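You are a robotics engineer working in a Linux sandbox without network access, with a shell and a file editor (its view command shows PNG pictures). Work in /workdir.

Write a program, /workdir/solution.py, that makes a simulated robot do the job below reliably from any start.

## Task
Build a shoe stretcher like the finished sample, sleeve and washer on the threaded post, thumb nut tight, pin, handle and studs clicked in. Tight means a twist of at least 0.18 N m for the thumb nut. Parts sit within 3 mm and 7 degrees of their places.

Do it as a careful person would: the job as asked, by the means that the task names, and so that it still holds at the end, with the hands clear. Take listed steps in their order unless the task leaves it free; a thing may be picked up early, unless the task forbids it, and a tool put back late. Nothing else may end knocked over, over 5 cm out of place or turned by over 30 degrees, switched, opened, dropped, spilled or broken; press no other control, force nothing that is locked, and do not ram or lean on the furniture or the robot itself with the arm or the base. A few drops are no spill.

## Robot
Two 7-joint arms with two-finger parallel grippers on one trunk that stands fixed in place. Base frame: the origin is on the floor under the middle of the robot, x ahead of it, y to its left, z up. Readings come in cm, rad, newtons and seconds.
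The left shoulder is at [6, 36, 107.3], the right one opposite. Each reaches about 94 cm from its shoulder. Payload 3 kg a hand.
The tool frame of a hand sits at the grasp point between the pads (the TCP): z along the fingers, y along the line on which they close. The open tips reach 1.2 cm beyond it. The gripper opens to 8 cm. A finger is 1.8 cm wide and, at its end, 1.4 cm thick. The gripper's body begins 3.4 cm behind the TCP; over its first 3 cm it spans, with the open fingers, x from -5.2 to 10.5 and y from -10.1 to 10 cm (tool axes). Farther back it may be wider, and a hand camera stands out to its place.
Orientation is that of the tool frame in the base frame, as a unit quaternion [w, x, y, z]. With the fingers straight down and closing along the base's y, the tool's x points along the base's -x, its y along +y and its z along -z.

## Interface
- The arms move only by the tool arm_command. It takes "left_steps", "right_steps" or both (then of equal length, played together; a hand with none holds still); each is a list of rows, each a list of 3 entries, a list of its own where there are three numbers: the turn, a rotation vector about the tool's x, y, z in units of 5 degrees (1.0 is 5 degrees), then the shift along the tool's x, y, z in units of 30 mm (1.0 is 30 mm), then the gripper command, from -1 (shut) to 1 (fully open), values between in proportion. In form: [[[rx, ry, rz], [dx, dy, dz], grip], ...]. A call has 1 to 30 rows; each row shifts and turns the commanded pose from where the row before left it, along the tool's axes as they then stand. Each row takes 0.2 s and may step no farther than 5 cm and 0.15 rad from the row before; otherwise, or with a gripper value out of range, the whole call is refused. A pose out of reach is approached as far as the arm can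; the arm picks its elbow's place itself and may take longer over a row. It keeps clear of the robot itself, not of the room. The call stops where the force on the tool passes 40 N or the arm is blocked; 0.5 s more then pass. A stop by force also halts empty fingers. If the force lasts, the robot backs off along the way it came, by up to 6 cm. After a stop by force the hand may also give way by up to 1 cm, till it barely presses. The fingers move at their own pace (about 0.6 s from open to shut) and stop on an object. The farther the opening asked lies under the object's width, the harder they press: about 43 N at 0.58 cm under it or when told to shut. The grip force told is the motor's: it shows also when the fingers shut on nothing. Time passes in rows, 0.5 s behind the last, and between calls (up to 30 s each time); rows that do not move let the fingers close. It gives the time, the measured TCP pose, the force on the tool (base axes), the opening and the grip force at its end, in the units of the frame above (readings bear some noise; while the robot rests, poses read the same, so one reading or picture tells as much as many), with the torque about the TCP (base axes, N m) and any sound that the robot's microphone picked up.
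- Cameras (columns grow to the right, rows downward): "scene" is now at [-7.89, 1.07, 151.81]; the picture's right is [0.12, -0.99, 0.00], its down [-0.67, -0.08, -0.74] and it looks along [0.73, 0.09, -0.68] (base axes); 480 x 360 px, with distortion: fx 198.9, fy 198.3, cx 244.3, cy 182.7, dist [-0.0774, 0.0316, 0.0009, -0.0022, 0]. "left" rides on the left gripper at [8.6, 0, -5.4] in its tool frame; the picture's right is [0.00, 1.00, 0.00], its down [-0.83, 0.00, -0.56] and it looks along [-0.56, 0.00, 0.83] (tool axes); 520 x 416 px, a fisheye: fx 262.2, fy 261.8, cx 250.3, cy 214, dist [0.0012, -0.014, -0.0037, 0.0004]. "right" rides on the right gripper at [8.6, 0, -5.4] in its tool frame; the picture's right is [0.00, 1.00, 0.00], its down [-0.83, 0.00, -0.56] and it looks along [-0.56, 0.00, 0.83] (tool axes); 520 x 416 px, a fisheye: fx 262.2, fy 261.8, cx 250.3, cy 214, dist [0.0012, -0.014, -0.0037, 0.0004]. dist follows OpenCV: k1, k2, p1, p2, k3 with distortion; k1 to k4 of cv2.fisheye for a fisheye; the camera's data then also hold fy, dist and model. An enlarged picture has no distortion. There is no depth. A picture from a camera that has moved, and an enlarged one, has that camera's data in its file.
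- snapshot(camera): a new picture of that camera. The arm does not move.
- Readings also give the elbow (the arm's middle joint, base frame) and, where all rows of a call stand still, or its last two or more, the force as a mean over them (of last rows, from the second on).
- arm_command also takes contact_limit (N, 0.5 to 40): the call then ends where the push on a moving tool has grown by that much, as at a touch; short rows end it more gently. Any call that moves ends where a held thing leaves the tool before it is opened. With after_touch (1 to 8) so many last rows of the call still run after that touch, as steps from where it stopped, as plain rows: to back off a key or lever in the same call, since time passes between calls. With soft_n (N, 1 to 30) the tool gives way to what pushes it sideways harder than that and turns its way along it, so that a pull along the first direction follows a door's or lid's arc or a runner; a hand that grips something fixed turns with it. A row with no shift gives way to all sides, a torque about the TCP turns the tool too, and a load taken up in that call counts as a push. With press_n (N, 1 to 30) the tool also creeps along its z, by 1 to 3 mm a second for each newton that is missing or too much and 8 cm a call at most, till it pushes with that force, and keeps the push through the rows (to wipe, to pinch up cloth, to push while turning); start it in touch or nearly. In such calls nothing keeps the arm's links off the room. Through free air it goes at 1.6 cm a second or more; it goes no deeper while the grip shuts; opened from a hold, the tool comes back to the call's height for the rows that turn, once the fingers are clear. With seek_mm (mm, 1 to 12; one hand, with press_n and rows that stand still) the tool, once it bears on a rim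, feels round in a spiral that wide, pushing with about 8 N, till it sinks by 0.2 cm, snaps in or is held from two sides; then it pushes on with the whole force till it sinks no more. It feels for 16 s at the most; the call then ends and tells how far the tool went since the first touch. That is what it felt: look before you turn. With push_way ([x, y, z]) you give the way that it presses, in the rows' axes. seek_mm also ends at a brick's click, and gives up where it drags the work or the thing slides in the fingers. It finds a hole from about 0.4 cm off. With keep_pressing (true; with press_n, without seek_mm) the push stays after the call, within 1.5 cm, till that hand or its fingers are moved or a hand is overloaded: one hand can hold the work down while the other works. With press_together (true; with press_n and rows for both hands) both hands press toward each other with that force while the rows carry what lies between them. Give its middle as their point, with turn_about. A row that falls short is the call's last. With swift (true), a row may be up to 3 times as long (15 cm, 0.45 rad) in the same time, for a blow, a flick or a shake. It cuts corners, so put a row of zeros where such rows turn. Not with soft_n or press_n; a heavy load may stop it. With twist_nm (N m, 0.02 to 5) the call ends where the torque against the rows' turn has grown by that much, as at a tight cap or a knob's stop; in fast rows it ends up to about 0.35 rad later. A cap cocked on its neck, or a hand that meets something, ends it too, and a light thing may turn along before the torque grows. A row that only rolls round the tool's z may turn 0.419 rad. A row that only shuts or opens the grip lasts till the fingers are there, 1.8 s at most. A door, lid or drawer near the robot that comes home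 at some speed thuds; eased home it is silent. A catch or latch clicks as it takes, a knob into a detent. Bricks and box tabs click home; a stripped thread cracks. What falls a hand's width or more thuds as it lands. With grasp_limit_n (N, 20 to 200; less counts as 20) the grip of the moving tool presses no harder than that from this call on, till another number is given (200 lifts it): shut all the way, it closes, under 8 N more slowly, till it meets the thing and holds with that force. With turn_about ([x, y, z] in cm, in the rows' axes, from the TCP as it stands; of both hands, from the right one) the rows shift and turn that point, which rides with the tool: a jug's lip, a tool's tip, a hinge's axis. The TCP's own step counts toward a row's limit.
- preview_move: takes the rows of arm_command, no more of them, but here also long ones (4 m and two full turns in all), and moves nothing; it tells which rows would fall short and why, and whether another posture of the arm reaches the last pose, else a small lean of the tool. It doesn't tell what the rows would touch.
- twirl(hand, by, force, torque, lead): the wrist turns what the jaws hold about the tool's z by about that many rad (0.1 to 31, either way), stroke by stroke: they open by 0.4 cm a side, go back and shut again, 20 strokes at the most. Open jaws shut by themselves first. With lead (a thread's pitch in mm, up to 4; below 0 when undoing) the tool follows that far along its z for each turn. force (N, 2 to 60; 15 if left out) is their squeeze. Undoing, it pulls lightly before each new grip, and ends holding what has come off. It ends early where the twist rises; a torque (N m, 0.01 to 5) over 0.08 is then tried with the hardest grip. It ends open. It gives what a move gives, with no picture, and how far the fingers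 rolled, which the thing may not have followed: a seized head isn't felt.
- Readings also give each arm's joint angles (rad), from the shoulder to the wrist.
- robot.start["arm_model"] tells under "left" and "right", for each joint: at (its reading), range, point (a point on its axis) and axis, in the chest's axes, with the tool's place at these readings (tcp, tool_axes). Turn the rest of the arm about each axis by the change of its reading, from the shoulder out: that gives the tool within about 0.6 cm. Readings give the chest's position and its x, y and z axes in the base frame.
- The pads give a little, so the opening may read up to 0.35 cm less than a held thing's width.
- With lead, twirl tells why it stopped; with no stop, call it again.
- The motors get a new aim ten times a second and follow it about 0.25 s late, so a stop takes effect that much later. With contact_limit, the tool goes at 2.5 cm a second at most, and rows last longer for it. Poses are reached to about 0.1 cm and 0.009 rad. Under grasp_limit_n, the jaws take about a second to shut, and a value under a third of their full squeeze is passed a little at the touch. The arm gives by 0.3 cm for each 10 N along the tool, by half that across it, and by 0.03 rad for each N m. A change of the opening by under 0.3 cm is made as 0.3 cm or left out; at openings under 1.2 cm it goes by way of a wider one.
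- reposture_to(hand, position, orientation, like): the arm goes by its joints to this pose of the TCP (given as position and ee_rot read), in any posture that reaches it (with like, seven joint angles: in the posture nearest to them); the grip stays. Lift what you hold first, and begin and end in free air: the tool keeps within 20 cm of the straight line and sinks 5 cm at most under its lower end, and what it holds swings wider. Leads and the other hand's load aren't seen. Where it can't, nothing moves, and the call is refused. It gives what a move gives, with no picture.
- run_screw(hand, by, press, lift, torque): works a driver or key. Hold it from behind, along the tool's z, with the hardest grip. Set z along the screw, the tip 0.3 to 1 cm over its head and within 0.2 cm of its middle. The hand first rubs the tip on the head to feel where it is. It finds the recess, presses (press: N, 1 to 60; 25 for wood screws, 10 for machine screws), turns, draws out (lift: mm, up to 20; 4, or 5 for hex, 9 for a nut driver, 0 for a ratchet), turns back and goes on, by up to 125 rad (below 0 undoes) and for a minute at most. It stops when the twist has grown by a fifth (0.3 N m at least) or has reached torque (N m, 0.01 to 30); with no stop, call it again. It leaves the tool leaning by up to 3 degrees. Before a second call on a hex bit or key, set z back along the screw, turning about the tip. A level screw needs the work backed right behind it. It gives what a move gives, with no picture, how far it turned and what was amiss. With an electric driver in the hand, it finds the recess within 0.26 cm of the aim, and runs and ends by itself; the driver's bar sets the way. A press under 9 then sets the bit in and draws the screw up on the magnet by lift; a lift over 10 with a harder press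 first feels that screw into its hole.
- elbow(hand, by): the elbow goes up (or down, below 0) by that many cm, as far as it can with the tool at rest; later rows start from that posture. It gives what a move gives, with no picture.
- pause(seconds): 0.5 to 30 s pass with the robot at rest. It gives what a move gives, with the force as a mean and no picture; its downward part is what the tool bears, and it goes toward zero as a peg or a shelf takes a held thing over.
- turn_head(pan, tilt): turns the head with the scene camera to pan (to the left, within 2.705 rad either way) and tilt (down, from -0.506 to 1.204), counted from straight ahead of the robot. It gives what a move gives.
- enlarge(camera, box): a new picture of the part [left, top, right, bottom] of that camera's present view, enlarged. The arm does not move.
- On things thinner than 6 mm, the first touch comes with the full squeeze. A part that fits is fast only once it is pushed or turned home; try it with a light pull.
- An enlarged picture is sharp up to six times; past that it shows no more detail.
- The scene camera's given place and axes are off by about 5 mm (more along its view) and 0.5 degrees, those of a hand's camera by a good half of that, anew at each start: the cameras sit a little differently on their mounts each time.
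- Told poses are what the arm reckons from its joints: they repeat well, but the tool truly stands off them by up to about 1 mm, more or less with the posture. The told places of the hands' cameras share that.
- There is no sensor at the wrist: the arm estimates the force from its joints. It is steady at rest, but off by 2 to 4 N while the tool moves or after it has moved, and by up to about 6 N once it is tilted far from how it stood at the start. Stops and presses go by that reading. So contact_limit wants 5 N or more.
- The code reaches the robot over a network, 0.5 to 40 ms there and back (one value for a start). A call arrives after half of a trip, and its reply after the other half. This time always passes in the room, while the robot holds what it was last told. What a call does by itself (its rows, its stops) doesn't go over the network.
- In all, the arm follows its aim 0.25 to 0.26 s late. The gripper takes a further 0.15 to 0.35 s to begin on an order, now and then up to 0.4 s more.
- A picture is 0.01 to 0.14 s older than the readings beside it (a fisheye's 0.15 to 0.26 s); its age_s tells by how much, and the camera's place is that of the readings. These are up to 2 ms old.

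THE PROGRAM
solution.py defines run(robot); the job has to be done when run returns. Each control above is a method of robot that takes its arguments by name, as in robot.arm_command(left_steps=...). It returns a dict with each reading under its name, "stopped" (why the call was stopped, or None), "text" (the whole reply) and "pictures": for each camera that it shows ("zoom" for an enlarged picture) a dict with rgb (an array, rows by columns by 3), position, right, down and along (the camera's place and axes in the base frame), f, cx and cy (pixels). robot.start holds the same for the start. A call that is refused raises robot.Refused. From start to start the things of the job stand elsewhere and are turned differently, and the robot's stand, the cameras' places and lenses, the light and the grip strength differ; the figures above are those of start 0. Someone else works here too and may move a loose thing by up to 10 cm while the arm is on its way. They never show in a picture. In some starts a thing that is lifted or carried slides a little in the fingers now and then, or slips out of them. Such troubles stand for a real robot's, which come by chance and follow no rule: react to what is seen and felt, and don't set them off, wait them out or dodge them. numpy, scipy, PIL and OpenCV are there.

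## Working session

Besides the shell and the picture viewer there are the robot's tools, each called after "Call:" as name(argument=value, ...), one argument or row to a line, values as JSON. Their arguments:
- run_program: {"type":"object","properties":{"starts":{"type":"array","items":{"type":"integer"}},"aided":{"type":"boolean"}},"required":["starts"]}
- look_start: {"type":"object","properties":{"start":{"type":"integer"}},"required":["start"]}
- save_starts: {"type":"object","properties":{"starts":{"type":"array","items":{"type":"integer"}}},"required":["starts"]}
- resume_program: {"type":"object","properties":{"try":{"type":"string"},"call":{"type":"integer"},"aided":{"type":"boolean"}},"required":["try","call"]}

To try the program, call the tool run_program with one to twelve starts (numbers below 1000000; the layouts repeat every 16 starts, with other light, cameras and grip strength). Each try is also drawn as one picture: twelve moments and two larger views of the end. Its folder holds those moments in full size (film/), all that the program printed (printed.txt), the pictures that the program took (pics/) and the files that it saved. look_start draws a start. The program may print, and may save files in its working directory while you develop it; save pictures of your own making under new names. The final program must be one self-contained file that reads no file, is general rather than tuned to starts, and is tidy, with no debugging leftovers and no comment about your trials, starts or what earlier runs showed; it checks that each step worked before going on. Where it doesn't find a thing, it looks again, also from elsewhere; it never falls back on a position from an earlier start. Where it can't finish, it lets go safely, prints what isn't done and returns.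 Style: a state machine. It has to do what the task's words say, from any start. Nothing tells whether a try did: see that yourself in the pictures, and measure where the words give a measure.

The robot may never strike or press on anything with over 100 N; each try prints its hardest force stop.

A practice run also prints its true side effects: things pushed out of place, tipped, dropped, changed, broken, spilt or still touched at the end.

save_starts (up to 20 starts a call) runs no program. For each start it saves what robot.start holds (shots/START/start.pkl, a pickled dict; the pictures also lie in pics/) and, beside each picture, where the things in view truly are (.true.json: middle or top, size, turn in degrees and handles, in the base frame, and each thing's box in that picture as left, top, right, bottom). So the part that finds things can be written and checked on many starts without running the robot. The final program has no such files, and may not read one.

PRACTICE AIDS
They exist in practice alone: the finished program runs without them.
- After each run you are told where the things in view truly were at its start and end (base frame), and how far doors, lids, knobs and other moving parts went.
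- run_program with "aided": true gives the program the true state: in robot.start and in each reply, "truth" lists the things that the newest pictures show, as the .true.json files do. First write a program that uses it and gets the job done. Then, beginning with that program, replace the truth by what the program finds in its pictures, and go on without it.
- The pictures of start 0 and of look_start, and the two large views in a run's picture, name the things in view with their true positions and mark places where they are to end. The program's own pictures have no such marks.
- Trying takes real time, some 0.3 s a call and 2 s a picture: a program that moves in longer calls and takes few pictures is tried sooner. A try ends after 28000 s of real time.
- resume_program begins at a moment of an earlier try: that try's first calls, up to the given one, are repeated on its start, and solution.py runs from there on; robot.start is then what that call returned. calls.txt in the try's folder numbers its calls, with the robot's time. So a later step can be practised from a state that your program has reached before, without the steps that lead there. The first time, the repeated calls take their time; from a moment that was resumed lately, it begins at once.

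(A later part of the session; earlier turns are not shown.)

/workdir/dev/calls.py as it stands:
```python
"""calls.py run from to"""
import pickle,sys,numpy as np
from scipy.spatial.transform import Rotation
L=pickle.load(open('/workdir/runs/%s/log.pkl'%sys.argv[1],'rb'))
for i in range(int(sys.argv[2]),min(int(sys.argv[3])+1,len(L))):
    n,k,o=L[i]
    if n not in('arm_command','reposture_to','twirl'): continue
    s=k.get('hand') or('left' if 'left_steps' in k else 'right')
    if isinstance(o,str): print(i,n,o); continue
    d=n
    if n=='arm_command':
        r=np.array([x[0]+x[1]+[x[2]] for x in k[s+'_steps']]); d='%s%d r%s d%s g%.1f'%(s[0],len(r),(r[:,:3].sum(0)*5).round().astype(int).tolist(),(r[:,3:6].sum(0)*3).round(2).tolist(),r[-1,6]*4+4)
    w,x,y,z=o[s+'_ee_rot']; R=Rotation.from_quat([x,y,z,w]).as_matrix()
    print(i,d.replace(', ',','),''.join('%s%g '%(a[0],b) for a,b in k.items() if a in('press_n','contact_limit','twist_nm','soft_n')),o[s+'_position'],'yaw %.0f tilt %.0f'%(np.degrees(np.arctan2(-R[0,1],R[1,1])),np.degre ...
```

Call:
run_program(
  starts=[128,129,131,133,134,135,140,141],
  aided=true,
)

```text
start 128: the program ran to its end; ended at 942 s after 765 calls; force stops 0; side effects: none; picture: runs/034_start128/film.png
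truly, at the start (base frame, cm): stretcher frame middle [75.4, 11.8, 78.4], turned 177.0 degrees; spreader sleeve middle [69.8, 10.5, 77.3], turned -7.0 degrees; left toe half middle [62.3, 35.5, 77.4], turned -12.0 degrees; right toe half middle [78.9, 31.3, 77.4], turned -1.0 degrees; bridge plate middle [68.9, -4.1, 77.4], turned -106.0 degrees; washer middle [62.3, -3.1, 79.0], turned -88.0 degrees; stretcher heel middle [79.5, -8.3, 78.0], turned 117.0 degrees; thumb nut middle [71.4, -30.2, 76.7], turned -109.0 degrees; lock pin middle [61.7, 10.1, 78.0], turned -88.0 degrees; stretcher handle middle [74.0, -21.3, 76.7], turned -170.0 degrees; pressure stud middle [61.4, 19.5, 78.4], turned -88.0 degrees; pressure stud middle [61.6, 14.9, 78.4], turned -88.0 degrees; peg block middle [61.8, 8.1, 77.4], turned -88.0 degrees; rest block middle [68.9, -4.1, 76.6], turned -106.0 degrees; finished sample stretcher middle [86.0, 25.0, 78.8], turned 0.0 degrees
truly, at the end (base frame, cm): stretcher frame middle [75.7, 11.4, 78.4], turned 174.0 degrees; spreader sleeve middle [68.2, 10.1, 76.6], turned -78.0 degrees; left toe half middle [76.5, 0.3, 77.7], turned 175.0 degrees; right toe half middle [72.8, 0.7, 77.7], turned 175.0 degrees; bridge plate middle [69.1, -4.3, 77.4], turned -108.0 degrees; washer middle [62.3, -3.1, 79.0], turned -88.0 degrees; stretcher heel middle [76.3, 17.0, 78.0], turned 174.0 degrees; thumb nut middle [71.4, -30.2, 76.7], turned -109.0 degrees; lock pin middle [76.2, 16.9, 79.3], turned -130.0 degrees; stretcher handle middle [76.7, 22.0, 79.1], turned 176.0 degrees; pressure stud middle [76.4, 0.2, 79.3], turned -152.0 degrees; pressure stud middle [73.0, 0.6, 79.3], turned 74.0 degrees
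truly, parts that move: stapler arm turns from 0 (shut) to 9 (open) degrees: -0 at the start, -0 to -0 on the way, -0 at the end
present: the part left the fingers
present: the part left the fingers
present: the part left the fingers
present: the part left the fingers
present: the part left the fingers
survey: not found: left stud
The shoe stretcher is built.
[765 942s] real 1270 s, cpu 152 s, 436 MB

start 129: the program ran to its end; ended at 863 s after 712 calls; force stops 0; side effects: none; picture: runs/034_start129/film.png
truly, at the start (base frame, cm): stretcher frame middle [71.3, -7.8, 78.4], turned -6.0 degrees; spreader sleeve middle [63.2, 5.6, 77.3], turned 151.0 degrees; left toe half middle [69.7, 13.2, 77.4], turned 7.0 degrees; right toe half middle [78.1, 16.5, 77.4], turned -11.0 degrees; bridge plate middle [68.1, -34.7, 77.4], turned -99.0 degrees; washer middle [62.6, -23.4, 79.0], turned -88.0 degrees; stretcher heel middle [78.2, -45.6, 78.0], turned -160.0 degrees; thumb nut middle [68.1, -45.7, 76.7], turned -159.0 degrees; lock pin middle [62.2, -10.2, 78.0], turned -88.0 degrees; stretcher handle middle [78.6, -21.5, 76.7], turned 5.0 degrees; pressure stud middle [61.9, -0.7, 78.4], turned -88.0 degrees; pressure stud middle [62.0, -5.4, 78.4], turned -88.0 degrees; rest block middle [68.1, -34.7, 76.6], turned -99.0 degrees; peg block middle [62.3, -12.2, 77.4], turned -88.0 degrees; finished sample stretcher middle [86.0, 5.0, 78.8], turned 0.0 degrees
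truly, at the end (base frame, cm): stretcher frame middle [61.3, 10.7, 78.4], turned -44.0 degrees; spreader sleeve middle [65.4, 2.1, 76.6], turned -97.0 degrees; left toe half middle [67.7, 19.9, 77.7], turned -44.0 degrees; right toe half middle [70.3, 17.3, 77.7], turned -44.0 degrees; bridge plate middle [67.2, -34.7, 77.4], turned -91.0 degrees; washer middle [62.6, -23.4, 79.0], turned -88.0 degrees; stretcher heel middle [57.4, 6.6, 78.0], turned -44.0 degrees; thumb nut middle [68.1, -45.7, 76.7], turned -159.0 degrees; lock pin middle [57.4, 6.7, 79.3], turned -67.0 degrees; stretcher handle middle [53.9, 3.0, 79.1], turned 132.0 degrees; pressure stud middle [67.9, 19.9, 79.3], turned -11.0 degrees; pressure stud middle [70.3, 17.5, 79.3], turned 0.0 degrees
truly, parts that move: stapler arm turns from 0 (shut) to 9 (open) degrees: -0 at the start, -0 to -0 on the way, -0 at the end
present: the part left the fingers
present: the part left the fingers
fetch: the fingers met something above the pin
present: the part left the fingers
present: the part left the fingers
present: the part left the fingers
check: the left stud is not where it was expected
fetch: the left stud is not where it was expected
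The shoe stretcher is built.
[712 863s] real 1173 s, cpu 131 s, 425 MB

start 131: the program ran to its end; ended at 845 s after 661 calls; force stops 0; side effects: none; picture: runs/034_start131/film.png
truly, at the start (base frame, cm): stretcher frame middle [77.7, -12.9, 78.4], turned 4.0 degrees; spreader sleeve middle [71.4, -18.4, 77.3], turned -74.0 degrees; left toe half middle [61.4, 17.1, 77.4], turned -3.0 degrees; right toe half middle [76.3, 18.4, 77.4], turned 8.0 degrees; bridge plate middle [64.9, -30.3, 77.4], turned -59.0 degrees; washer middle [62.0, -16.9, 79.0], turned -95.0 degrees; stretcher heel middle [69.1, -40.7, 78.0], turned -67.0 degrees; thumb nut middle [73.3, -29.5, 76.7], turned -27.0 degrees; lock pin middle [63.1, -3.8, 78.0], turned -95.0 degrees; stretcher handle middle [66.1, -12.4, 76.7], turned 138.0 degrees; pressure stud middle [63.9, 5.7, 78.4], turned -95.0 degrees; pressure stud middle [63.5, 1.0, 78.4], turned -95.0 degrees; rest block middle [64.9, -30.3, 76.6], turned -59.0 degrees; peg block middle [62.9, -5.8, 77.4], turned -95.0 degrees; shoe box lid middle [100.1, -29.9, 99.8], turned -90.0 degrees; empty size 38 shoe box middle [100.1, -29.9, 98.3], turned -90.0 degrees
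truly, at the end (base frame, cm): stretcher frame middle [72.2, 2.4, 78.4], turned 7.0 degrees; spreader sleeve middle [71.4, -18.4, 77.3], turned -74.0 degrees; left toe half middle [69.0, 13.2, 77.7], turned 8.0 degrees; right toe half middle [72.7, 13.6, 77.7], turned 7.0 degrees; bridge plate middle [64.9, -30.3, 77.4], turned -59.0 degrees; washer middle [62.0, -16.9, 79.0], turned -94.0 degrees; stretcher heel middle [72.9, -3.2, 78.0], turned 7.0 degrees; thumb nut middle [73.3, -29.5, 76.7], turned -27.0 degrees; lock pin middle [72.9, -3.1, 79.3], turned -152.0 degrees; stretcher handle middle [73.6, -8.2, 79.1], turned -174.0 degrees; pressure stud middle [69.1, 13.3, 79.3], turned 138.0 degrees; pressure stud middle [72.6, 13.7, 79.3], turned -72.0 degrees
truly, parts that move: stapler arm turns from 0 (shut) to 9 (open) degrees: -0 at the start, -0 to -0 on the way, -0 at the end
fetch: the frame is not where it was expected
present: the part left the fingers
present: the part left the fingers
present: the part left the fingers
present: the part left the fingers
present: the part left the fingers
The shoe stretcher is built.
[661 845s] real 1110 s, cpu 117 s, 431 MB

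start 133: the program ran to its end; ended at 1021 s after 873 calls; force stops 0; side effects: none; picture: runs/034_start133/film.png
truly, at the start (base frame, cm): stretcher frame middle [44.6, 9.3, 78.4], turned -3.0 degrees; spreader sleeve middle [53.8, 22.5, 77.3], turned -74.0 degrees; left toe half middle [41.9, 33.8, 77.4], turned -19.0 degrees; right toe half middle [52.6, 32.1, 77.4], turned -13.0 degrees; bridge plate middle [36.9, -10.4, 77.4], turned -105.0 degrees; washer middle [36.1, -3.5, 79.0], turned -94.0 degrees; stretcher heel middle [41.5, -28.0, 78.0], turned 22.0 degrees; thumb nut middle [43.0, -17.5, 76.7], turned 50.0 degrees; lock pin middle [37.1, 9.7, 78.0], turned -94.0 degrees; stretcher handle middle [50.6, -11.5, 76.7], turned 1.0 degrees; pressure stud middle [37.8, 19.1, 78.4], turned -94.0 degrees; pressure stud middle [37.4, 14.4, 78.4], turned -94.0 degrees; rest block middle [36.9, -10.4, 76.6], turned -105.0 degrees; shoe box lid middle [75.1, -14.9, 99.8], turned -90.0 degrees; empty size 38 shoe box middle [75.1, -14.9, 98.3], turned -90.0 degrees; shoe box lid middle [75.2, -14.7, 90.9], turned -91.0 degrees
truly, at the end (base frame, cm): stretcher frame middle [50.2, 0.4, 78.4], turned -8.0 degrees; spreader sleeve middle [53.8, 22.5, 77.3], turned -74.0 degrees; left toe half middle [49.9, 11.5, 77.7], turned -8.0 degrees; right toe half middle [53.6, 11.1, 77.7], turned -7.0 degrees; bridge plate middle [36.9, -10.4, 77.4], turned -105.0 degrees; washer middle [36.1, -3.5, 79.0], turned -94.0 degrees; stretcher heel middle [49.5, -5.2, 78.0], turned -8.0 degrees; thumb nut middle [43.0, -17.5, 76.7], turned 50.0 degrees; lock pin middle [49.5, -5.1, 79.3], turned -121.0 degrees; stretcher handle middle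 [48.8, -10.2, 79.1], turned 171.0 degrees; pressure stud middle [51.1, 6.0, 77.3], turned -149.0 degrees; pressure stud middle [53.5, 11.2, 79.3], turned 167.0 degrees; leather pump box lid middle [75.0, -55.1, 82.9], turned -93.0 degrees
truly, parts that move: stapler arm turns from 0 (shut) to 9 (open) degrees: -0 at the start, -0 to -0 on the way, -0 at the end
present: the part left the fingers
present: the part left the fingers
fetch: the fingers met something above the pin
fetch: the handle is not where it was expected
present: the part left the fingers
present: the part left the fingers
present: the part left the fingers
survey: not found: left stud
fetch: the left stud is not where it was expected
survey: not found: left stud
survey: not found: left stud
survey: not found: left stud
Not done: left stud
[873 1021s] real 1448 s, cpu 189 s, 455 MB

start 134: the program ran to its end; ended at 1051 s after 818 calls; force stops 0; side effects: none; picture: runs/034_start134/film.png
truly, at the start (base frame, cm): stretcher frame middle [82.7, -3.7, 78.4], turned -3.0 degrees; spreader sleeve middle [78.0, 14.0, 77.3], turned -128.0 degrees; left toe half middle [71.1, 27.3, 77.4], turned -5.0 degrees; right toe half middle [80.8, 26.8, 77.4], turned 10.0 degrees; bridge plate middle [74.3, -12.3, 77.4], turned -71.0 degrees; washer middle [67.4, -9.6, 79.0], turned -88.0 degrees; stretcher heel middle [76.5, -22.5, 78.0], turned -126.0 degrees; thumb nut middle [82.3, -32.4, 76.7], turned -44.0 degrees; lock pin middle [66.9, 3.6, 78.0], turned -88.0 degrees; stretcher handle middle [78.8, -4.7, 76.7], turned -90.0 degrees; pressure stud middle [66.5, 13.1, 78.4], turned -88.0 degrees; pressure stud middle [66.7, 8.4, 78.4], turned -88.0 degrees; rest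 block middle [74.3, -12.3, 76.6], turned -71.0 degrees; peg block middle [67.0, 1.6, 77.4], turned -88.0 degrees; shoe box lid middle [105.1, -24.9, 99.8], turned -90.0 degrees; empty size 38 shoe box middle [105.1, -24.9, 98.3], turned -90.0 degrees
truly, at the end (base frame, cm): stretcher frame middle [72.5, 17.5, 78.4], turned 11.0 degrees; spreader sleeve middle [78.0, 13.9, 77.3], turned -128.0 degrees; left toe half middle [68.6, 27.9, 77.7], turned 11.0 degrees; right toe half middle [72.2, 28.6, 77.7], turned 12.0 degrees; bridge plate middle [74.2, -11.6, 77.0], turned -66.0 degrees; washer middle [67.4, -9.5, 79.0], turned -86.0 degrees; stretcher heel middle [73.6, 12.0, 78.0], turned 11.0 degrees; thumb nut middle [82.3, -32.4, 76.7], turned -44.0 degrees; lock pin middle [73.5, 12.0, 79.3], turned 14.0 degrees; stretcher handle middle [74.5, 7.0, 79.1], turned 10.0 degrees; pressure stud middle [68.8, 28.0, 79.3], turned -76.0 degrees; pressure stud middle [72.0, 28.6, 79.3], turned 20.0 degrees
truly, parts that move: stapler arm turns from 0 (shut) to 9 (open) degrees: -0 at the start, -0 to -0 on the way, -0 at the end
present: the part left the fingers
present: the part left the fingers
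present: the part left the fingers
fetch: the fingers met something above the handle
present: the part left the fingers
fetch: the fingers met something above the right stud
present: the part left the fingers
The shoe stretcher is built.
[818 1051s] real 1379 s, cpu 180 s, 427 MB

start 135: the program ran to its end; ended at 354 s after 326 calls; force stops 0; side effects: none; picture: runs/034_start135/film.png
truly, at the start (base frame, cm): stretcher frame middle [76.9, 3.0, 78.4], turned -4.0 degrees; spreader sleeve middle [70.4, 0.8, 77.3], turned -152.0 degrees; left toe half middle [62.9, 22.4, 77.4], turned -12.0 degrees; right toe half middle [75.9, 24.7, 77.4], turned -4.0 degrees; bridge plate middle [69.7, -15.0, 77.4], turned -72.0 degrees; washer middle [63.2, -13.2, 79.0], turned -90.0 degrees; stretcher heel middle [72.2, -25.8, 78.0], turned -42.0 degrees; thumb nut middle [71.3, -34.7, 76.7], turned -31.0 degrees; lock pin middle [63.2, 0.0, 78.0], turned -90.0 degrees; stretcher handle middle [68.7, -8.0, 76.7], turned 92.0 degrees; pressure stud middle [63.2, 9.5, 78.4], turned -90.0 degrees; pressure stud middle [63.2, 4.8, 78.4], turned -90.0 degrees; rest block middle [69.7, -15.0, 76.6], turned -72.0 degrees; peg block middle [63.2, -2.0, 77.4], turned -90.0 degrees; finished sample stretcher middle [86.0, 15.0, 78.8], turned 0.0 degrees; shoe box lid middle [100.1, -24.9, 99.8], turned -90.0 degrees
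truly, at the end (base frame, cm): stretcher frame middle [77.1, 3.3, 78.4], turned -5.0 degrees; spreader sleeve middle [70.4, 0.8, 77.3], turned -152.0 degrees; left toe half middle [76.2, 14.4, 77.7], turned -5.0 degrees; right toe half middle [79.9, 14.1, 77.7], turned -4.0 degrees; bridge plate middle [69.3, -14.9, 77.4], turned -76.0 degrees; washer middle [63.2, -13.2, 79.0], turned -90.0 degrees; stretcher heel middle [76.5, -2.3, 78.0], turned -5.0 degrees; thumb nut middle [71.3, -34.7, 76.7], turned -31.0 degrees; lock pin middle [68.1, 3.5, 78.0], turned -13.0 degrees; stretcher handle middle [68.7, -8.0, 76.7], turned 92.0 degrees; pressure stud middle [63.2, 9.5, 78.4], turned -90.0 degrees; pressure stud middle [63.2, 4.8, 78.4], turned -90.0 degrees
truly, parts that move: stapler arm turns from 0 (shut) to 9 (open) degrees: -0 at the start, -0 to -0 on the way, -0 at the end
fetch: the left toe is not where it was expected
present: the part left the fingers
present: the part left the fingers
fetch: the pin is not where it was expected
fetch: the pin is not where it was expected
fetch: the pin does not sit in the fingers as it should
Not done: pin, handle, right stud, left stud
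[326 354s] real 565 s, cpu 76 s, 412 MB

start 140: the program ran to its end; ended at 954 s after 745 calls; force stops 0; side effects: none; picture: runs/034_start140/film.png
truly, at the start (base frame, cm): stretcher frame middle [62.0, -9.6, 78.4], turned 0.0 degrees; spreader sleeve middle [64.2, 10.0, 77.3], turned 150.0 degrees; left toe half middle [55.1, 24.9, 77.4], turned 1.0 degrees; right toe half middle [65.4, 25.5, 77.4], turned 11.0 degrees; bridge plate middle [55.5, -17.1, 77.4], turned -90.0 degrees; washer middle [53.9, -8.8, 79.0], turned -88.0 degrees; stretcher heel middle [67.1, -40.5, 78.0], turned -107.0 degrees; thumb nut middle [51.7, -33.1, 76.7], turned 148.0 degrees; lock pin middle [53.4, 4.3, 78.0], turned -88.0 degrees; stretcher handle middle [67.0, -23.3, 76.7], turned 34.0 degrees; pressure stud middle [53.1, 13.8, 78.4], turned -88.0 degrees; pressure stud middle [53.2, 9.1, 78.4], turned -88.0 degrees; finished sample stretcher middle [76.0, 15.1, 78.8], turned 0.0 degrees; peg block middle [53.5, 2.3, 77.4], turned -88.0 degrees; rest block middle [55.5, -17.1, 76.6], turned -90.0 degrees; shoe box lid middle [90.1, -24.9, 99.8], turned -90.0 degrees
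truly, at the end (base frame, cm): stretcher frame middle [63.5, -18.5, 78.4], turned 2.0 degrees; spreader sleeve middle [64.2, 10.0, 77.3], turned 150.0 degrees; left toe half middle [61.3, -7.6, 77.7], turned 2.0 degrees; right toe half middle [64.9, -7.4, 77.7], turned 3.0 degrees; bridge plate middle [55.5, -17.1, 77.4], turned -90.0 degrees; washer middle [53.6, -8.8, 79.0], turned -88.0 degrees; stretcher heel middle [63.7, -24.0, 78.0], turned 1.0 degrees; thumb nut middle [51.7, -33.1, 76.7], turned 148.0 degrees; lock pin middle [63.7, -24.0, 79.3], turned -131.0 degrees; stretcher handle middle [63.9, -29.1, 79.1], turned 0.0 degrees; pressure stud middle [52.9, 13.9, 78.4], turned -88.0 degrees; pressure stud middle [66.4, 4.8, 77.0], turned -116.0 degrees
truly, parts that move: stapler arm turns from 0 (shut) to 9 (open) degrees: -0 at the start, -0 to -0 on the way, -0 at the end
present: the part left the fingers
present: the part left the fingers
present: the part left the fingers
fetch: the fingers met something above the pin
fetch: the fingers met something above the pin
present: the part left the fingers
present: the part left the fingers
fetch: the right stud is not where it was expected
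present: the part left the fingers
present: the part left the fingers
Not done: right stud, left stud
[745 954s] real 1266 s, cpu 160 s, 435 MB

start 141: the program ran to its end; ended at 964 s after 784 calls; force stops 0; side effects: none; picture: runs/034_start141/film.png
truly, at the start (base frame, cm): stretcher frame middle [74.5, 2.9, 78.4], turned -6.0 degrees; spreader sleeve middle [78.7, 20.0, 77.3], turned 113.0 degrees; left toe half middle [66.2, 26.5, 77.4], turned 19.0 degrees; right toe half middle [73.8, 25.1, 77.4], turned -1.0 degrees; bridge plate middle [67.5, -24.9, 77.4], turned -104.0 degrees; washer middle [64.0, -12.4, 79.0], turned -88.0 degrees; stretcher heel middle [71.0, -35.9, 78.0], turned -118.0 degrees; thumb nut middle [80.0, -17.0, 76.7], turned -124.0 degrees; lock pin middle [63.4, 0.8, 78.0], turned -88.0 degrees; stretcher handle middle [68.9, -7.3, 76.7], turned -113.0 degrees; pressure stud middle [63.0, 10.3, 78.4], turned -88.0 degrees; pressure stud middle [63.2, 5.6, 78.4], turned -88.0 degrees; rest block middle [67.5, -24.9, 76.6], turned -104.0 degrees; peg block middle [63.5, -1.2, 77.4], turned -88.0 degrees; finished sample stretcher middle [86.0, 15.0, 78.8], turned 0.0 degrees
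truly, at the end (base frame, cm): stretcher frame middle [74.9, 4.5, 78.4], turned 12.0 degrees; spreader sleeve middle [78.7, 20.0, 77.3], turned 113.0 degrees; left toe half middle [70.6, 15.0, 77.7], turned 14.0 degrees; right toe half middle [74.3, 15.6, 77.7], turned 14.0 degrees; bridge plate middle [67.0, -24.9, 77.4], turned -98.0 degrees; washer middle [64.0, -12.4, 79.0], turned -88.0 degrees; stretcher heel middle [76.0, -1.0, 78.0], turned 11.0 degrees; thumb nut middle [80.0, -17.0, 76.7], turned -124.0 degrees; lock pin middle [76.0, -0.9, 79.3], turned 108.0 degrees; stretcher handle middle [77.1, -5.9, 79.1], turned 10.0 degrees; pressure stud middle [70.7, 15.1, 79.3], turned 71.0 degrees; pressure stud middle [74.1, 15.7, 79.3], turned -43.0 degrees
truly, parts that move: stapler arm turns from 0 (shut) to 9 (open) degrees: -0 at the start, -0 to -0 on the way, -0 at the end
fetch: the frame is not where it was expected
present: the part left the fingers
present: the part left the fingers
present: the part left the fingers
present: the part left the fingers
fetch: the right stud is not where it was expected
present: the part left the fingers
fetch: the left stud is not where it was expected
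fetch: the fingers met something above the left stud
The shoe stretcher is built.
[784 964s] real 1273 s, cpu 155 s, 429 MB
```

```bash
cd /workdir; grep -n -E "SETBACK|plan |DROP|found pin|tried pin|see pin|closed|in hand" runs/034_start135/notes.txt | tail -32 | cut -c1-170
```

```text
233:[266 271s]     tried pin 0.71 0.33 [68.56  2.75 76.88] [-0.94 -0.    0.34] False
234:[267 271s]     tried pin 0.66 0.17 [67.99  1.1  76.8 ] [-0.99 -0.   -0.11] False
235:[267 271s]     tried pin 0.65 0.27 [68.33  2.57 76.81] [-0.99 -0.   -0.12] False
236:[267 271s]     tried pin 0.65 0.21 [ 70.68 -14.86  76.82] [-1.   -0.   -0.05] False
237:[267 271s]     tried pin 0.62 0.48 [ 69.86 -16.08  76.71] [-0.98 -0.   -0.22] False
238:[267 271s]     tried pin 0.61 0.33 [68.61  2.77 76.68] [-0.99  0.   -0.15] False
239:[267 271s]   found pin 0.84 [68.04  3.57 77.41] 107 up [-0.81  0.    0.59] True
241:[267 271s] plan pin left grasp 6 cost 0 to None
243:[274 287s]   see pin sup 0.29 seen 1.00 [68.18  3.43 77.58] moved [ 0.15 -0.14 -0.2 ] [ 4.9 -5.5  9.3]
244:[274 287s] SETBACK the pin is not where it was expected
257:[291 298s]     tried pin 1.00 0.27 [68.    3.41 77.69] [0.84 0.   0.55] False
284:[294 298s]     tried pin 1.00 0.27 [68.    3.41 77.69] [0.84 0.   0.55] False
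285:[295 298s]     tried pin 1.00 0.23 [61.89 -0.17 78.79] [0. 0. 1.] False
286:[295 298s]     tried pin 0.89 0.40 [69.72 -7.87 76.8 ] [-0.98  0.    0.21] False
287:[295 298s]     tried pin 0.86 0.48 [69.59 -7.81 76.92] [-0.99  0.    0.11] False
288:[295 298s]     tried pin 0.86 0.18 [72.3  -8.32 76.68] [-1.   -0.    0.03] False
289:[295 298s]     tried pin 0.82 0.26 [70.71 -7.8  76.88] [-1.   -0.    0.09] False
290:[295 298s]     tried pin 0.81 0.34 [68.7  -6.7  76.87] [-0.96 -0.    0.28] False
291:[295 298s]     tried pin 0.81 0.20 [70.63 -8.35 76.9 ] [-0.98 -0.    0.18] False
292:[295 298s]     tried pin 0.81 0.14 [71.85 -6.86 76.83] [-0.97 -0.    0.23] False
293:[295 298s]     tried pin 0.76 0.19 [70.61 -9.04 76.76] [-1.   -0.   -0.06] False
294:[295 298s]     tried pin 0.74 0.16 [69.87 -7.12 76.84] [-1.    0.   -0.02] False
295:[295 298s]     tried pin 0.73 0.00 [67.95 -6.94 76.78] [-1.   -0.   -0.07] False
296:[295 298s]   found pin 0.85 [68.34  3.31 76.67] -58 up [0.37 0.21 0.9 ] True
298:[295 298s] plan handle right grasp 12 cost 0 to [ 67.98 -23.12  78.5 ]
303:[302 320s] plan pin right grasp 0 cost 0 to None
306:[308 331s]   see pin sup 0.56 seen 1.00 [68.13  3.39 76.14] moved [-0.21  0.08 -0.53] [ 8.9 18.1 -0.3]
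308:[308 331s] plan pin right grasp 0 cost 0 to None
310:[315 338s]   see pin sup 0.60 seen 1.00 [68.09  3.42 76.13] moved [-0.05  0.02 -0.01] [1.7 2.  0. ]
311:[319 343s]   closed, off [ 0.04  0.04 -0.07] gap 1.55 of 1.7 32.1
312:[321 344s]   in hand sup 0.33 seen 0.69 moved [0.03 0.   0.04] [ 0.1  0.  -0. ] gap 1.55
313:[321 344s] SETBACK the pin does not sit in the fingers as it should
```

```bash
cd /workdir && grep -n -E "SETBACK|plan |DROP|found right stud|tried right|see right stud|closed|in hand" runs/034_start140/notes.txt | tail -30 | cut -c1-170; echo; grep -n -E "SETBACK|plan |DROP|found left stud|tried left|see left stud" runs/034_start133/notes.txt | tail -40 | cut -c1-170; echo; grep -E "plan |site" runs/034_start129/notes.txt | cut -c1-120
```

```text
540:[644 846s]   see right stud sup 0.61 seen 1.00 [59.94  4.56 77.04] moved [-0.45  0.08  0.34] [ 1.4  8.4 -8.9]
542:[644 846s] plan right stud left grasp 6 cost 0 to None
544:[650 853s]   see right stud sup 0.57 seen 1.00 [59.96  4.51 76.93] moved [ 0.03 -0.05  0.19] [ 1.7  3.  -3. ]
545:[653 857s]   closed, off [ 0.03 -0.04 -0.01] gap 1.64 of 1.8 34.9
546:[655 858s]   in hand sup 0.50 seen 0.56 moved [ 0.05  0.   -0.  ] [0.5 0.8 0.5] gap 1.64
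549:[657 862s] SETBACK the part left the fingers
556:[673 872s]     tried right stud 1.00 0.11 [60.03  4.32 76.76] [0.77 0.   0.64] False
561:[677 872s]     tried right stud 1.00 0.11 [60.03  4.32 76.76] [0.77 0.   0.64] False
562:[678 872s]     tried right stud 1.00 0.13 [53.23  9.62 78.2 ] [ 0. -0.  1.] False
563:[679 872s]     tried right stud 0.99 0.52 [69.7  1.6 77.2] [ 0.01 -0.11 -0.99] False
564:[679 872s]   found right stud 0.99 [69.83  1.42 76.74] 143 up [-0.78  0.    0.62] False
567:[679 872s] plan right stud right grasp 2 cost 0 to None
569:[686 890s]   see right stud sup 0.99 seen 1.00 [70.04  1.39 76.74] moved [ 0.22 -0.03  0.04] [ 0.1 -0.3  0.3]
570:[691 896s]   closed, off [-0.03 -0.02 -0.02] gap 1.62 of 1.8 34.9
571:[693 897s]   in hand sup 0.89 seen 0.67 moved [ 0.02 -0.02 -0.02] [ 0.7  0.3 -0.2] gap 1.6
574:[695 899s] SETBACK the part left the fingers
582:[711 913s]     tried right stud 1.00 0.04 [70.1   1.37 76.71] [-0.77  0.    0.64] False
587:[716 913s]     tried right stud 1.00 0.04 [70.1   1.37 76.71] [-0.77  0.    0.64] False
588:[717 913s]     tried right stud 1.00 0.29 [52.24  8.7  78.2 ] [-0. -0.  1.] False
589:[718 913s]     tried right stud 0.82 0.59 [67.86 -9.42 76.89] [-0.95 -0.    0.31] False
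590:[718 913s]     tried right stud 0.80 0.66 [67.73 -9.85 77.17] [-0.57 -0.   -0.82] False
591:[718 913s]     tried right stud 0.77 0.55 [ 67.67 -10.03  76.91] [-0.97  0.   -0.25] False
592:[718 913s]     tried right stud 0.73 0.41 [68.06 -9.55 77.16] [-0.82  0.   -0.57] False
593:[718 913s]     tried right stud 0.70 0.82 [67.62 -9.58 76.71] [-0.76 -0.    0.65] False
594:[718 913s]   found right stud 0.92 [67.73 -9.88 77.32] 137 up [-0.16  0.27 -0.95] False
596:[718 913s] plan right stud right grasp -1 cost 0 to [66.3   4.51 77.24]
598:[725 928s]   see right stud sup 0.97 seen 0.62 [67.66 -9.79 77.29] moved [-0.08  0.09  0.05] [-0.1  0.7  0.2]
599:[728 933s]   closed, off [-0.06  0.07 -0.1 ] gap 1.72 of 1.903715147336789 34.6
601:[733 937s]   in hand sup 0.88 seen 0.77 moved [-0.06  0.04 -0.06] [ 6.3 -0.1  1. ] gap 1.72
602:[742 947s]   see right stud sup 1.00 seen 1.00 [66.38  4.8  77.31] moved [0.06 0.26 0.13] [ 0.1 -0.5  0. ]

600:[799 937s]     tried left stud 1.00 0.04 [50.67 10.08 77.74] [-0.8 -0.  -0.6] False
601:[800 937s]     tried left stud 1.00 0.30 [36.79 20.31 78.19] [-0.  0.  1.] False
602:[801 937s]     tried left stud 1.00 0.24 [38.26 14.2  78.18] [-0.  0.  1.] False
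603:[802 937s]     tried left stud 0.36 0.59 [46.31 18.1  76.89] [-1.    0.    0.08] False
604:[803 937s]     tried left stud 0.33 0.41 [46.4  18.45 77.17] [-0.86  0.   -0.5 ] False
605:[804 937s]     tried left stud 0.33 0.45 [47.15 17.28 76.9 ] [-1.   -0.   -0.01] False
606:[804 937s] SETBACK not found: left stud
614:[818 953s]     tried left stud 1.00 0.07 [50.23  9.74 77.69] [-0.78  0.   -0.62] False
618:[821 953s]     tried left stud 1.00 0.07 [50.23  9.74 77.69] [-0.78  0.   -0.62] False
619:[822 953s]     tried left stud 1.00 0.20 [36.82 19.75 78.19] [0. 0. 1.] False
620:[822 953s]     tried left stud 1.00 0.23 [37.96 13.31 78.21] [ 0. -0.  1.] False
621:[822 953s]     tried left stud 1.00 0.18 [48.85  9.91 76.38] [-1.    0.   -0.03] True
622:[822 953s]     tried left stud 1.00 0.40 [38.51 20.54 77.96] [ 0.13 -0.23  0.96] True
623:[822 953s]     tried left stud 1.00 0.32 [37.8  13.69 78.57] [-0.28 -0.16  0.95] True
624:[822 953s]     tried left stud 0.38 0.46 [45.69 16.52 78.38] [-0.66  0.    0.75] True
625:[822 953s]     tried left stud 0.37 0.39 [45.64 16.33 78.77] [-0.99  0.    0.12] True
626:[822 953s]     tried left stud 0.36 0.40 [45.77 16.38 78.79] [-0.6  0.  -0.8] True
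627:[822 953s]     tried left stud 0.36 0.33 [45.53 17.27 78.34] [-0.98  0.   -0.21] True
628:[822 953s]     tried left stud 0.35 0.52 [45.73 16.61 78.35] [-0.77 -0.    0.64] True
629:[822 953s]     tried left stud 0.34 0.51 [46.02 16.83 78.47] [-0.77  0.    0.64] True
630:[822 953s]     tried left stud 0.34 0.36 [45.51 16.56 78.63] [-0.98 -0.   -0.19] True
631:[822 953s]     tried left stud 1.00 0.07 [50.23  9.74 77.69] [-0.78  0.   -0.62] False
632:[822 953s]     tried left stud 1.00 0.20 [36.82 19.75 78.19] [0. 0. 1.] False
633:[822 953s]     tried left stud 1.00 0.23 [37.96 13.31 78.21] [ 0. -0.  1.] False
634:[822 953s] SETBACK not found: left stud
642:[836 967s]     tried left stud 1.00 0.05 [50.57 10.03 77.71] [-0.77  0.   -0.64] False
646:[840 967s]     tried left stud 1.00 0.06 [50.71 10.07 77.71] [-0.8   0.   -0.61] False
647:[841 967s]     tried left stud 1.00 0.27 [36.91 20.31 78.2 ] [-0. -0.  1.] False
648:[841 967s]     tried left stud 1.00 0.18 [36.47 14.05 78.21] [-0. -0.  1.] False
649:[842 967s]     tried left stud 0.44 0.66 [46.98 18.09 76.94] [-1.    0.   -0.07] False
650:[842 967s]     tried left stud 0.41 0.55 [47.02 18.   76.73] [-0.77  0.    0.64] False
651:[842 967s]     tried left stud 0.40 0.58 [46.84 17.74 77.12] [-0.89 -0.   -0.45] False
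652:[842 967s]     tried left stud 0.40 0.64 [47.06 17.5  76.91] [-1.   -0.   -0.01] False
653:[842 967s]     tried left stud 0.39 0.60 [47.29 17.71 77.21] [ 0.12  0.2  -0.97] False
654:[843 967s]     tried left stud 0.38 0.92 [47.29 18.16 77.48] [-0.81 -0.   -0.59] False
655:[843 967s]     tried left stud 0.38 0.73 [47.34 17.57 76.68] [-0.79  0.    0.61] False
656:[843 967s]     tried left stud 0.37 0.00 [48.33 17.05 76.92] [-1.   -0.   -0.02] False
657:[843 967s]     tried left stud 0.37 0.51 [47.47 16.57 77.1 ] [-0.93  0.   -0.36] False
658:[843 967s]   found left stud 0.79 [47.29 18.16 77.48] -140 up [-0.81 -0.   -0.59] False
671:[843 967s] plan frame right grasp 0 cost 0 to [51.09  7.34 76.  ]

[49 23s] site here 22.3
[49 23s] plan right toe left grasp 0 cost 0 to None
[77 76s] plan left toe left grasp 14 cost 0 to None
[104 105s] plan heel right grasp 23 cost 0 to None
[142 148s] plan heel right grasp 11 cost 0 to None
[173 219s] plan pin right grasp 0 cost 0 to None
[225 251s] plan pin left grasp 23 cost 0 to [61.27 11.26 76.83]
[250 293s] plan pin left grasp 2 cost 0 to None
[280 320s] plan pin left grasp 24 cost 0 to None
[306 358s] plan pin left grasp 0 cost 0 to None
[338 398s] plan handle right grasp 13 cost 0 to [ 70.93 -22.21  76.8 ]
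[358 429s] plan handle right grasp 8 cost 0 to None
[404 475s] plan handle right grasp 31 cost 0 to [ 70.05 -16.44  76.8 ]
[427 515s] plan handle right grasp 8 cost 0 to None
[454 554s] plan handle left grasp 0 cost 0 to None
[483 596s] plan right stud left grasp 0 cost 0 to None
[515 620s] plan right stud right grasp 11 cost 0 to None
[557 684s] plan left stud left grasp 0 cost 0 to None
[592 720s] plan left stud left grasp 6 cost 0 to None
[653 792s] plan left stud left grasp 1 cost 0 to None
[677 815s] plan left stud left grasp 2 cost 0 to None
```

```bash
cd /workdir && awk -F'[][ ]' '$2>=590' runs/034_start129/notes.txt | grep -v "tried" | cut -c1-170 | head -70; cat dev/see.py
```

```text
[592 720s]   found left stud 0.77 [66.    3.74 76.88] 12 up [-0.6  -0.35  0.72] False
[592 720s] == choose
[592 720s] plan left stud left grasp 6 cost 0 to None
[593 729s] == fetch
[599 739s]   see left stud sup 0.56 seen 1.00 [66.02  3.82 77.02] moved [0.02 0.07 0.24] [-1.4 -0.3  1.2]
[602 743s]   closed, off [0.01 0.01 0.04] gap 1.63 of 1.8 31.9
[604 744s]   in hand sup 0.52 seen 0.55 moved [ 0.   -0.    0.01] [ 0.2 -0.   0.2] gap 1.63
[604 744s] == present
[611 752s]   frame sup 0.76 seen 0.33 [66.07 15.75 76.08] moved [0.   0.06 0.08] [ 0.3 -0.4 -0.2]
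[612 752s]   in hand sup 0.44 seen 0.55 moved [-0.01  0.01 -0.  ] [ 0.1 -0.2  0.1] gap 1.63
[612 752s] == insert
[616 757s]   aligned [-0.05  0.1   1.14] depth 0.00
[617 759s]   > stopped in row 8 (left hand): touch
[617 759s]   down [0.07 0.07 0.47] [-0.6  0.1  0.9]
[617 759s] == press
[618 762s]   pressed 16 0.43 [-1.5  0.9 15.8]
[620 765s]   pressed 25 0.39 [-2.2  1.2 24.6]
[621 766s] == push
[629 775s]   > stopped in row 9 (left hand): touch
[632 779s] == check
[634 780s]   frame sup 0.86 seen 0.42 [66.1  15.73 76.03] moved [ 0.03 -0.02 -0.04] [ 0.3  0.1 -0.1]
[634 780s]   see left stud sup 0.00 seen 0.00 [67.77 19.9  79.18] moved [0. 0. 0.] [0. 0. 0.]
[634 780s] SETBACK the left stud is not where it was expected
[634 780s] == recover
[637 783s] == survey
[644 792s]   found sample 1.00 [85.9   9.49 75.98] 0 up [-0.01  0.    1.  ] False
[646 792s]   found peg block 1.04 [ 62.29 -12.36  76.03] -88 up [-0. -0.  1.] False
[647 792s]   found frame 0.93 [66.07 15.65 76.01] -44 up [-0.  0.  1.] False
[648 792s]   found bridge 1.00 [ 67.22 -34.76  77.15] 89 up [-0.  0.  1.] False
[648 792s]   found rest block 1.00 [ 67.22 -34.77  75.84] 88 up [-0.  0.  1.] False
[650 792s]   found nut 0.98 [ 68.13 -45.76  76.  ] 21 up [-0. -0.  1.] False
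[651 792s]   found sleeve 0.92 [66.71  1.94 76.69] 173 up [-1.  0. -0.] False
[652 792s]   found washer 0.87 [ 62.67 -23.51  78.89] -88 up [-0.  0.  1.] False
[653 792s]   found left stud 0.77 [68.3  19.9  79.05] -57 up [ 0.28 -0.    0.96] True
[653 792s] == choose
[653 792s] plan left stud left grasp 1 cost 0 to None
[654 800s] == fetch
[660 806s]   see left stud sup 0.43 seen 1.00 [67.96 19.57 79.56] moved [-0.34 -0.34  0.51] [-7.2  6.  -2.6]
[660 806s] SETBACK the left stud is not where it was expected
[660 806s] == recover
[661 807s] == survey
[668 815s]   found sample 1.00 [85.94  9.48 75.99] 0 up [-0.01  0.    1.  ] False
[670 815s]   found peg block 1.02 [ 62.28 -12.38  75.98] -88 up [ 0. -0.  1.] False
[671 815s]   found frame 0.97 [66.1  15.65 76.01] -44 up [-0.01  0.    1.  ] False
[672 815s]   found bridge 0.99 [ 67.19 -34.73  77.11] 89 up [-0. -0.  1.] False
[672 815s]   found rest block 0.98 [ 67.15 -34.74  75.9 ] 88 up [ 0. -0.  1.] False
[674 815s]   found nut 1.00 [ 68.12 -45.71  76.  ] 21 up [-0. -0.  1.] False
[675 815s]   found sleeve 0.94 [66.76  1.93 76.66] 173 up [-1. -0.  0.] False
[676 815s]   found washer 0.86 [ 62.67 -23.52  78.88] -88 up [0. 0. 1.] False
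[677 815s]   found left stud 0.90 [67.77 19.97 79.74] -78 up [-0.68 -0.39  0.62] True
[677 815s] == choose
[677 815s] plan left stud left grasp 2 cost 0 to None
[678 824s] == fetch
[684 830s]   see left stud sup 0.97 seen 1.00 [67.74 19.96 79.79] moved [-0.03 -0.01 -0.01] [0.2 0.5 0.3]
[687 834s]   closed, off [-0.03  0.04  0.05] gap 1.66 of 1.8 32.9
[689 835s]   in hand sup 0.84 seen 0.69 moved [-0.    0.    0.01] [ 0.1 -0.2 -0. ] gap 1.66
[689 835s] == present
[697 844s]   frame sup 0.88 seen 0.56 [66.12 15.67 75.99] moved [ 0.02  0.03 -0.01] [0.1 0.1 0.1]
[698 844s]   in hand sup 0.93 seen 0.69 moved [ 0.01  0.   -0.01] [-0.1  0.2  0. ] gap 1.66
[698 844s] == insert
[702 848s]   aligned [ 0.05 -0.07  1.11] depth 0.00
[703 850s]   down [-0.02  0.11  0.08] [ 0.6 -2.   2.5]
[703 850s] == press
[704 852s]   > heard: snap
[704 852s]   pressed 16 -0.03 [-3.8 -0.2 15.8]
[705 853s] == release
[707 856s] == check
[709 857s]   frame sup 0.90 seen 0.58 [66.13 15.71 75.97] moved [ 0.01  0.04 -0.02] [ 0.2 -0.1 -0.1]
[709 857s]   see left stud sup 0.95 seen 0.85 [67.87 19.93 79.09] moved [ 0.06  0.03 -0.01] [-0.3 -0.1 -0. ]
[709 857s] CHECK left stud left -0.01 askew 0.1 True
"""see.py size cols run:n ... : tile the overlays nearest to call n"""
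import sys,glob,cv2,numpy as np
size,cols=int(sys.argv[1]),int(sys.argv[2]); ims=[]
for a in sys.argv[3:]:
    r,n=a.split(':'); fs=sorted(glob.glob('/workdir/runs/%s/o_*.jpg'%r)); d=lambda f:abs(int(f.split('/o_')[1].split('_')[0])-int(n)); m=min(map(d,fs))
    for f in fs:
        if d(f)==m:
            im=cv2.imread(f)
            for k in range(im.shape[1]//520):
                t=cv2.resize(im[:,k*520:k*520+520],(size,size),interpolation=cv2.INTER_AREA); cv2.putText(t,r[9:]+f.split('/o')[1][:-4],(3,14),0,.45,(0,255,255)); ims.append(t)
ims+=[ims[0]*0]*(-len(ims)%cols)
cv2.imwrite('/workdir/pics/m.png',np.vstack([np.hstack(ims[i:i+cols]) for i in range(0,len(ims),cols)]))
```

View /workdir/runs/034_start129/film.png

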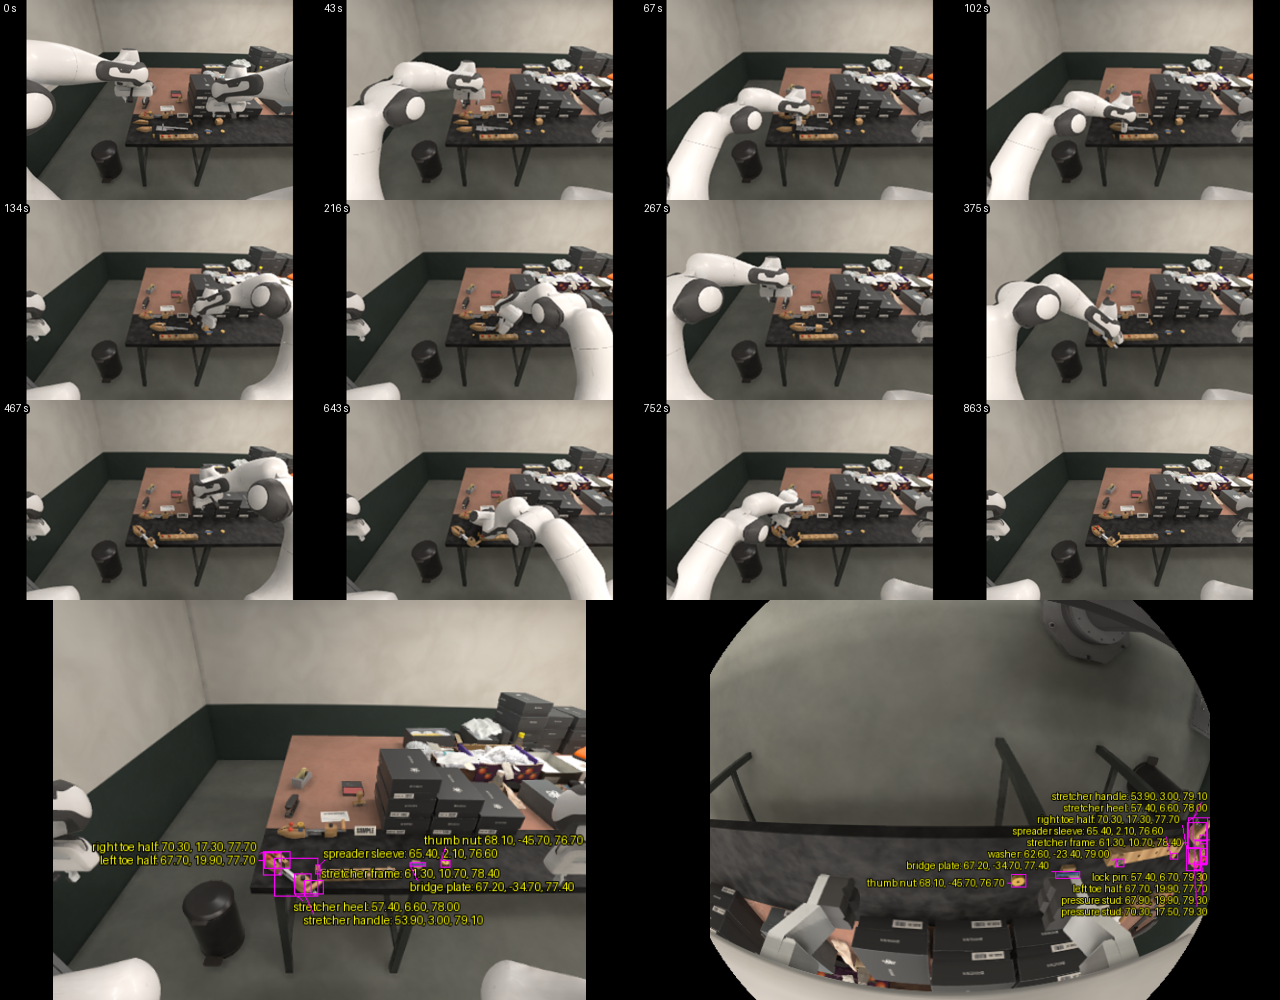

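```bash
cd /workdir && awk -F'[][ ]' '$2>=222 && $2<=340' runs/034_start129/notes.txt | grep -v -E "tried|found (sample|peg|bridge|rest|nut|sleeve|washer|right|left|handle)" | cut -c1-150 | head -70
```

```text
[225 251s]   found pin 0.76 [68.77 -6.12 76.71] 168 up [-1.  0. -0.] True
[225 251s] == choose
[225 251s] plan pin left grasp 23 cost 0 to [61.27 11.26 76.83]
[226 267s] == fetch
[233 274s]   see pin sup 0.92 seen 0.90 [68.69 -6.04 76.85] moved [-0.07  0.08  0.14] [-0.4 -1.8 -0.2]
[236 279s]   closed, off [ 0.06  0.03 -0.11] gap 1.57 of 1.7 31.6
[236 279s] == set_down
[241 284s]   in hand sup 1.00 seen 0.52 moved [-0.12  0.    0.12] [-0.   8.4 -0.1] gap 1.57
[246 289s]   > stopped in row 8 (left hand): touch
[250 293s]     wide fit 0.93 > 0.30
[250 293s]   see pin sup 0.93 seen 0.94 [61.27 10.66 78.62] moved [-0.01 -0.6   1.8 ] [1.6 9.  7.7]
[250 293s] == choose
[250 293s] plan pin left grasp 2 cost 0 to None
[250 293s] == fetch
[256 303s]   see pin sup 0.93 seen 1.00 [61.35 10.64 78.58] moved [ 0.08 -0.01 -0.04] [0.  0.2 0.1]
[259 307s]   > stopped in row 9 (left hand): touch
[259 307s] SETBACK the fingers met something above the pin
[259 307s] == recover
[260 308s] == survey
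[277 320s]   found pin 1.04 [61.32 10.62 78.57] -172 up [-0.93  0.    0.36] False
[280 320s]   found frame 0.78 [66.21 15.28 76.03] -47 up [-0.01  0.    1.  ] False
[280 320s] == choose
[280 320s] plan pin left grasp 24 cost 0 to None
[281 329s] == fetch
[287 334s]   see pin sup 0.97 seen 1.00 [61.27 10.64 78.6 ] moved [-0.05  0.02  0.02] [-0.1  0.1 -0.1]
[289 338s]   closed, off [-0.02  0.06 -0.01] gap 1.56 of 1.7 31.3
[291 339s]   in hand sup 0.97 seen 0.50 moved [-0.08 -0.   -0.02] [ 0.7 -0.3  1.5] gap 1.56
[291 339s] == present
[298 348s]   frame sup 0.87 seen 0.23 [66.12 15.04 75.98] moved [-0.08 -0.24 -0.02] [-0.2 -0.1 -0.8]
[299 348s]   in hand sup 0.97 seen 0.48 moved [-0. -0. -0.] [0.  0.1 0.1] gap 1.56
[299 348s] == insert
[303 352s]   aligned [ 0.05 -0.05  3.07] depth 0.60
[304 356s]   down [-0.06  0.01  0.57] [ 2.  -0.2  8.4]
[304 356s] == release
[306 358s] == choose
[306 358s] plan pin left grasp 0 cost 0 to None
[306 358s] == fetch
[312 368s]   frame sup 0.75 seen 0.48 [66.   15.08 76.07] moved [-0.12  0.05  0.07] [-0.3 -0.7  0.6]
[312 368s]   see pin sup 0.99 seen 0.67 [56.8   6.66 80.57] moved [-0.04 -0.01  0.57] [0.5 0.3 0. ]
[315 372s]   closed, off [ 0.04  0.02 -0.02] gap 1.54 of 1.7 32.2
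[317 373s]   in hand sup 0.97 seen 0.30 moved [0.02 0.01 0.01] [-1.2 -0.5  0. ] gap 1.54
[317 373s] == insert
[320 375s]   aligned [-0.02 -0.    0.58] depth 0.20
[321 376s]   down [ 0.05 -0.05  0.5 ] [-0.8  0.9  9.4]
[321 376s] == press
[322 378s]   pressed 16 0.47 [-1.9  1.  17.1]
[324 380s]   > stopped in row 2 (left hand): touch
[325 383s]   pressed 25 0.39 [-1.1  2.8 25.7]
[326 384s] == push
[333 392s]   > stopped in row 7 (left hand): touch
[335 396s]   > heard: snap
[336 396s] == check
[338 398s]   frame sup 0.85 seen 0.40 [66.24 15.1  76.06] moved [ 0.23  0.01 -0.01] [ 0.4  0.3 -0.4]
[338 398s]   see pin sup 1.00 seen 0.66 [56.98  6.7  80.02] moved [0.02 0.01 0.04] [-0.   0.2  0. ]
[338 398s] CHECK pin left 0.04 askew 0.2 True
[338 398s] == choose
[338 398s] plan handle right grasp 13 cost 0 to [ 70.93 -22.21  76.8 ]
[340 404s] == fetch
```

```bash
cd /workdir && python3 dev/see.py 400 4 034_start129:233 034_start129:241 034_start129:250 && python3 dev/calls.py 034_start129 233 246 | cut -c1-200
```

```text
234 l1 r[0,-2,0] d[0.2,0.05,-0.05] g3.1 c8  [67.85, -5.86, 79.72] yaw -12 tilt 16 F [2.4, 0.4, 1.9] gap 3.07 
235 l8 r[0,0,0] d[0.54,0.0,2.17] g3.1 c8  [67.98, -5.89, 77.48] yaw -12 tilt 16 F [-0.1, -0.7, 1.8] gap 3.07 
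236 l1 r[0,0,0] d[0.0,0.0,0.0] g0.0  [68.0, -5.92, 77.4] yaw -12 tilt 16 F [0.3, 0.2, 2.4] gap 1.57 
237 l3 r[0,0,0] d[-1.35,0.02,-4.84] g0.0  [67.94, -5.81, 82.47] yaw -12 tilt 15 F [1.3, 0.5, -1.9] gap 1.57 
238 l6 r[-2,14,-12] d[9.27,15.92,-1.62] g0.0  [60.79, 11.2, 82.59] yaw -0 tilt 2 F [2.0, -0.7, 1.2] gap 1.57 
239 l5 r[-1,0,0] d[0.14,0.07,2.05] g0.0 c16  [60.76, 11.32, 80.36] yaw -0 tilt 1 F [0.2, 0.5, 1.5] gap 1.57 
242 l2 r[0,-9,0] d[0.28,-0.06,0.2] g0.0 c8  [60.49, 11.3, 80.19] yaw 0 tilt 10 F [0.3, 0.3, 2.6] gap 1.57 
243 l1 r[0,0,0] d[0.02,-0.04,0.04] g0.0 c8  [60.48, 11.2, 80.08] yaw -0 tilt 10 F [0.1, 0.4, 0.7] gap 1.57 
244 l1 r[0,0,0] d[-0.01,0.06,-0.06] g0.0 c8  [60.47, 11.24, 80.19] yaw -0 tilt 10 F [-0.1, 1.0, 1.7] gap 1.57 
245 l1 r[0,0,0] d[-0.0,0.02,0.05] g0.0 c8  [60.44, 11.33, 80.18] yaw -0 tilt 10 F [0.7, 0.7, 2.3] gap 1.57 
246 l14 r[0,0,0] d[0.43,-0.07,2.65] g0.0 c8  [60.48, 11.28, 79.28] yaw -0 tilt 10 F [-0.7, 1.2, 4.2] gap 1.57 stopped in row 8 (left ha
```

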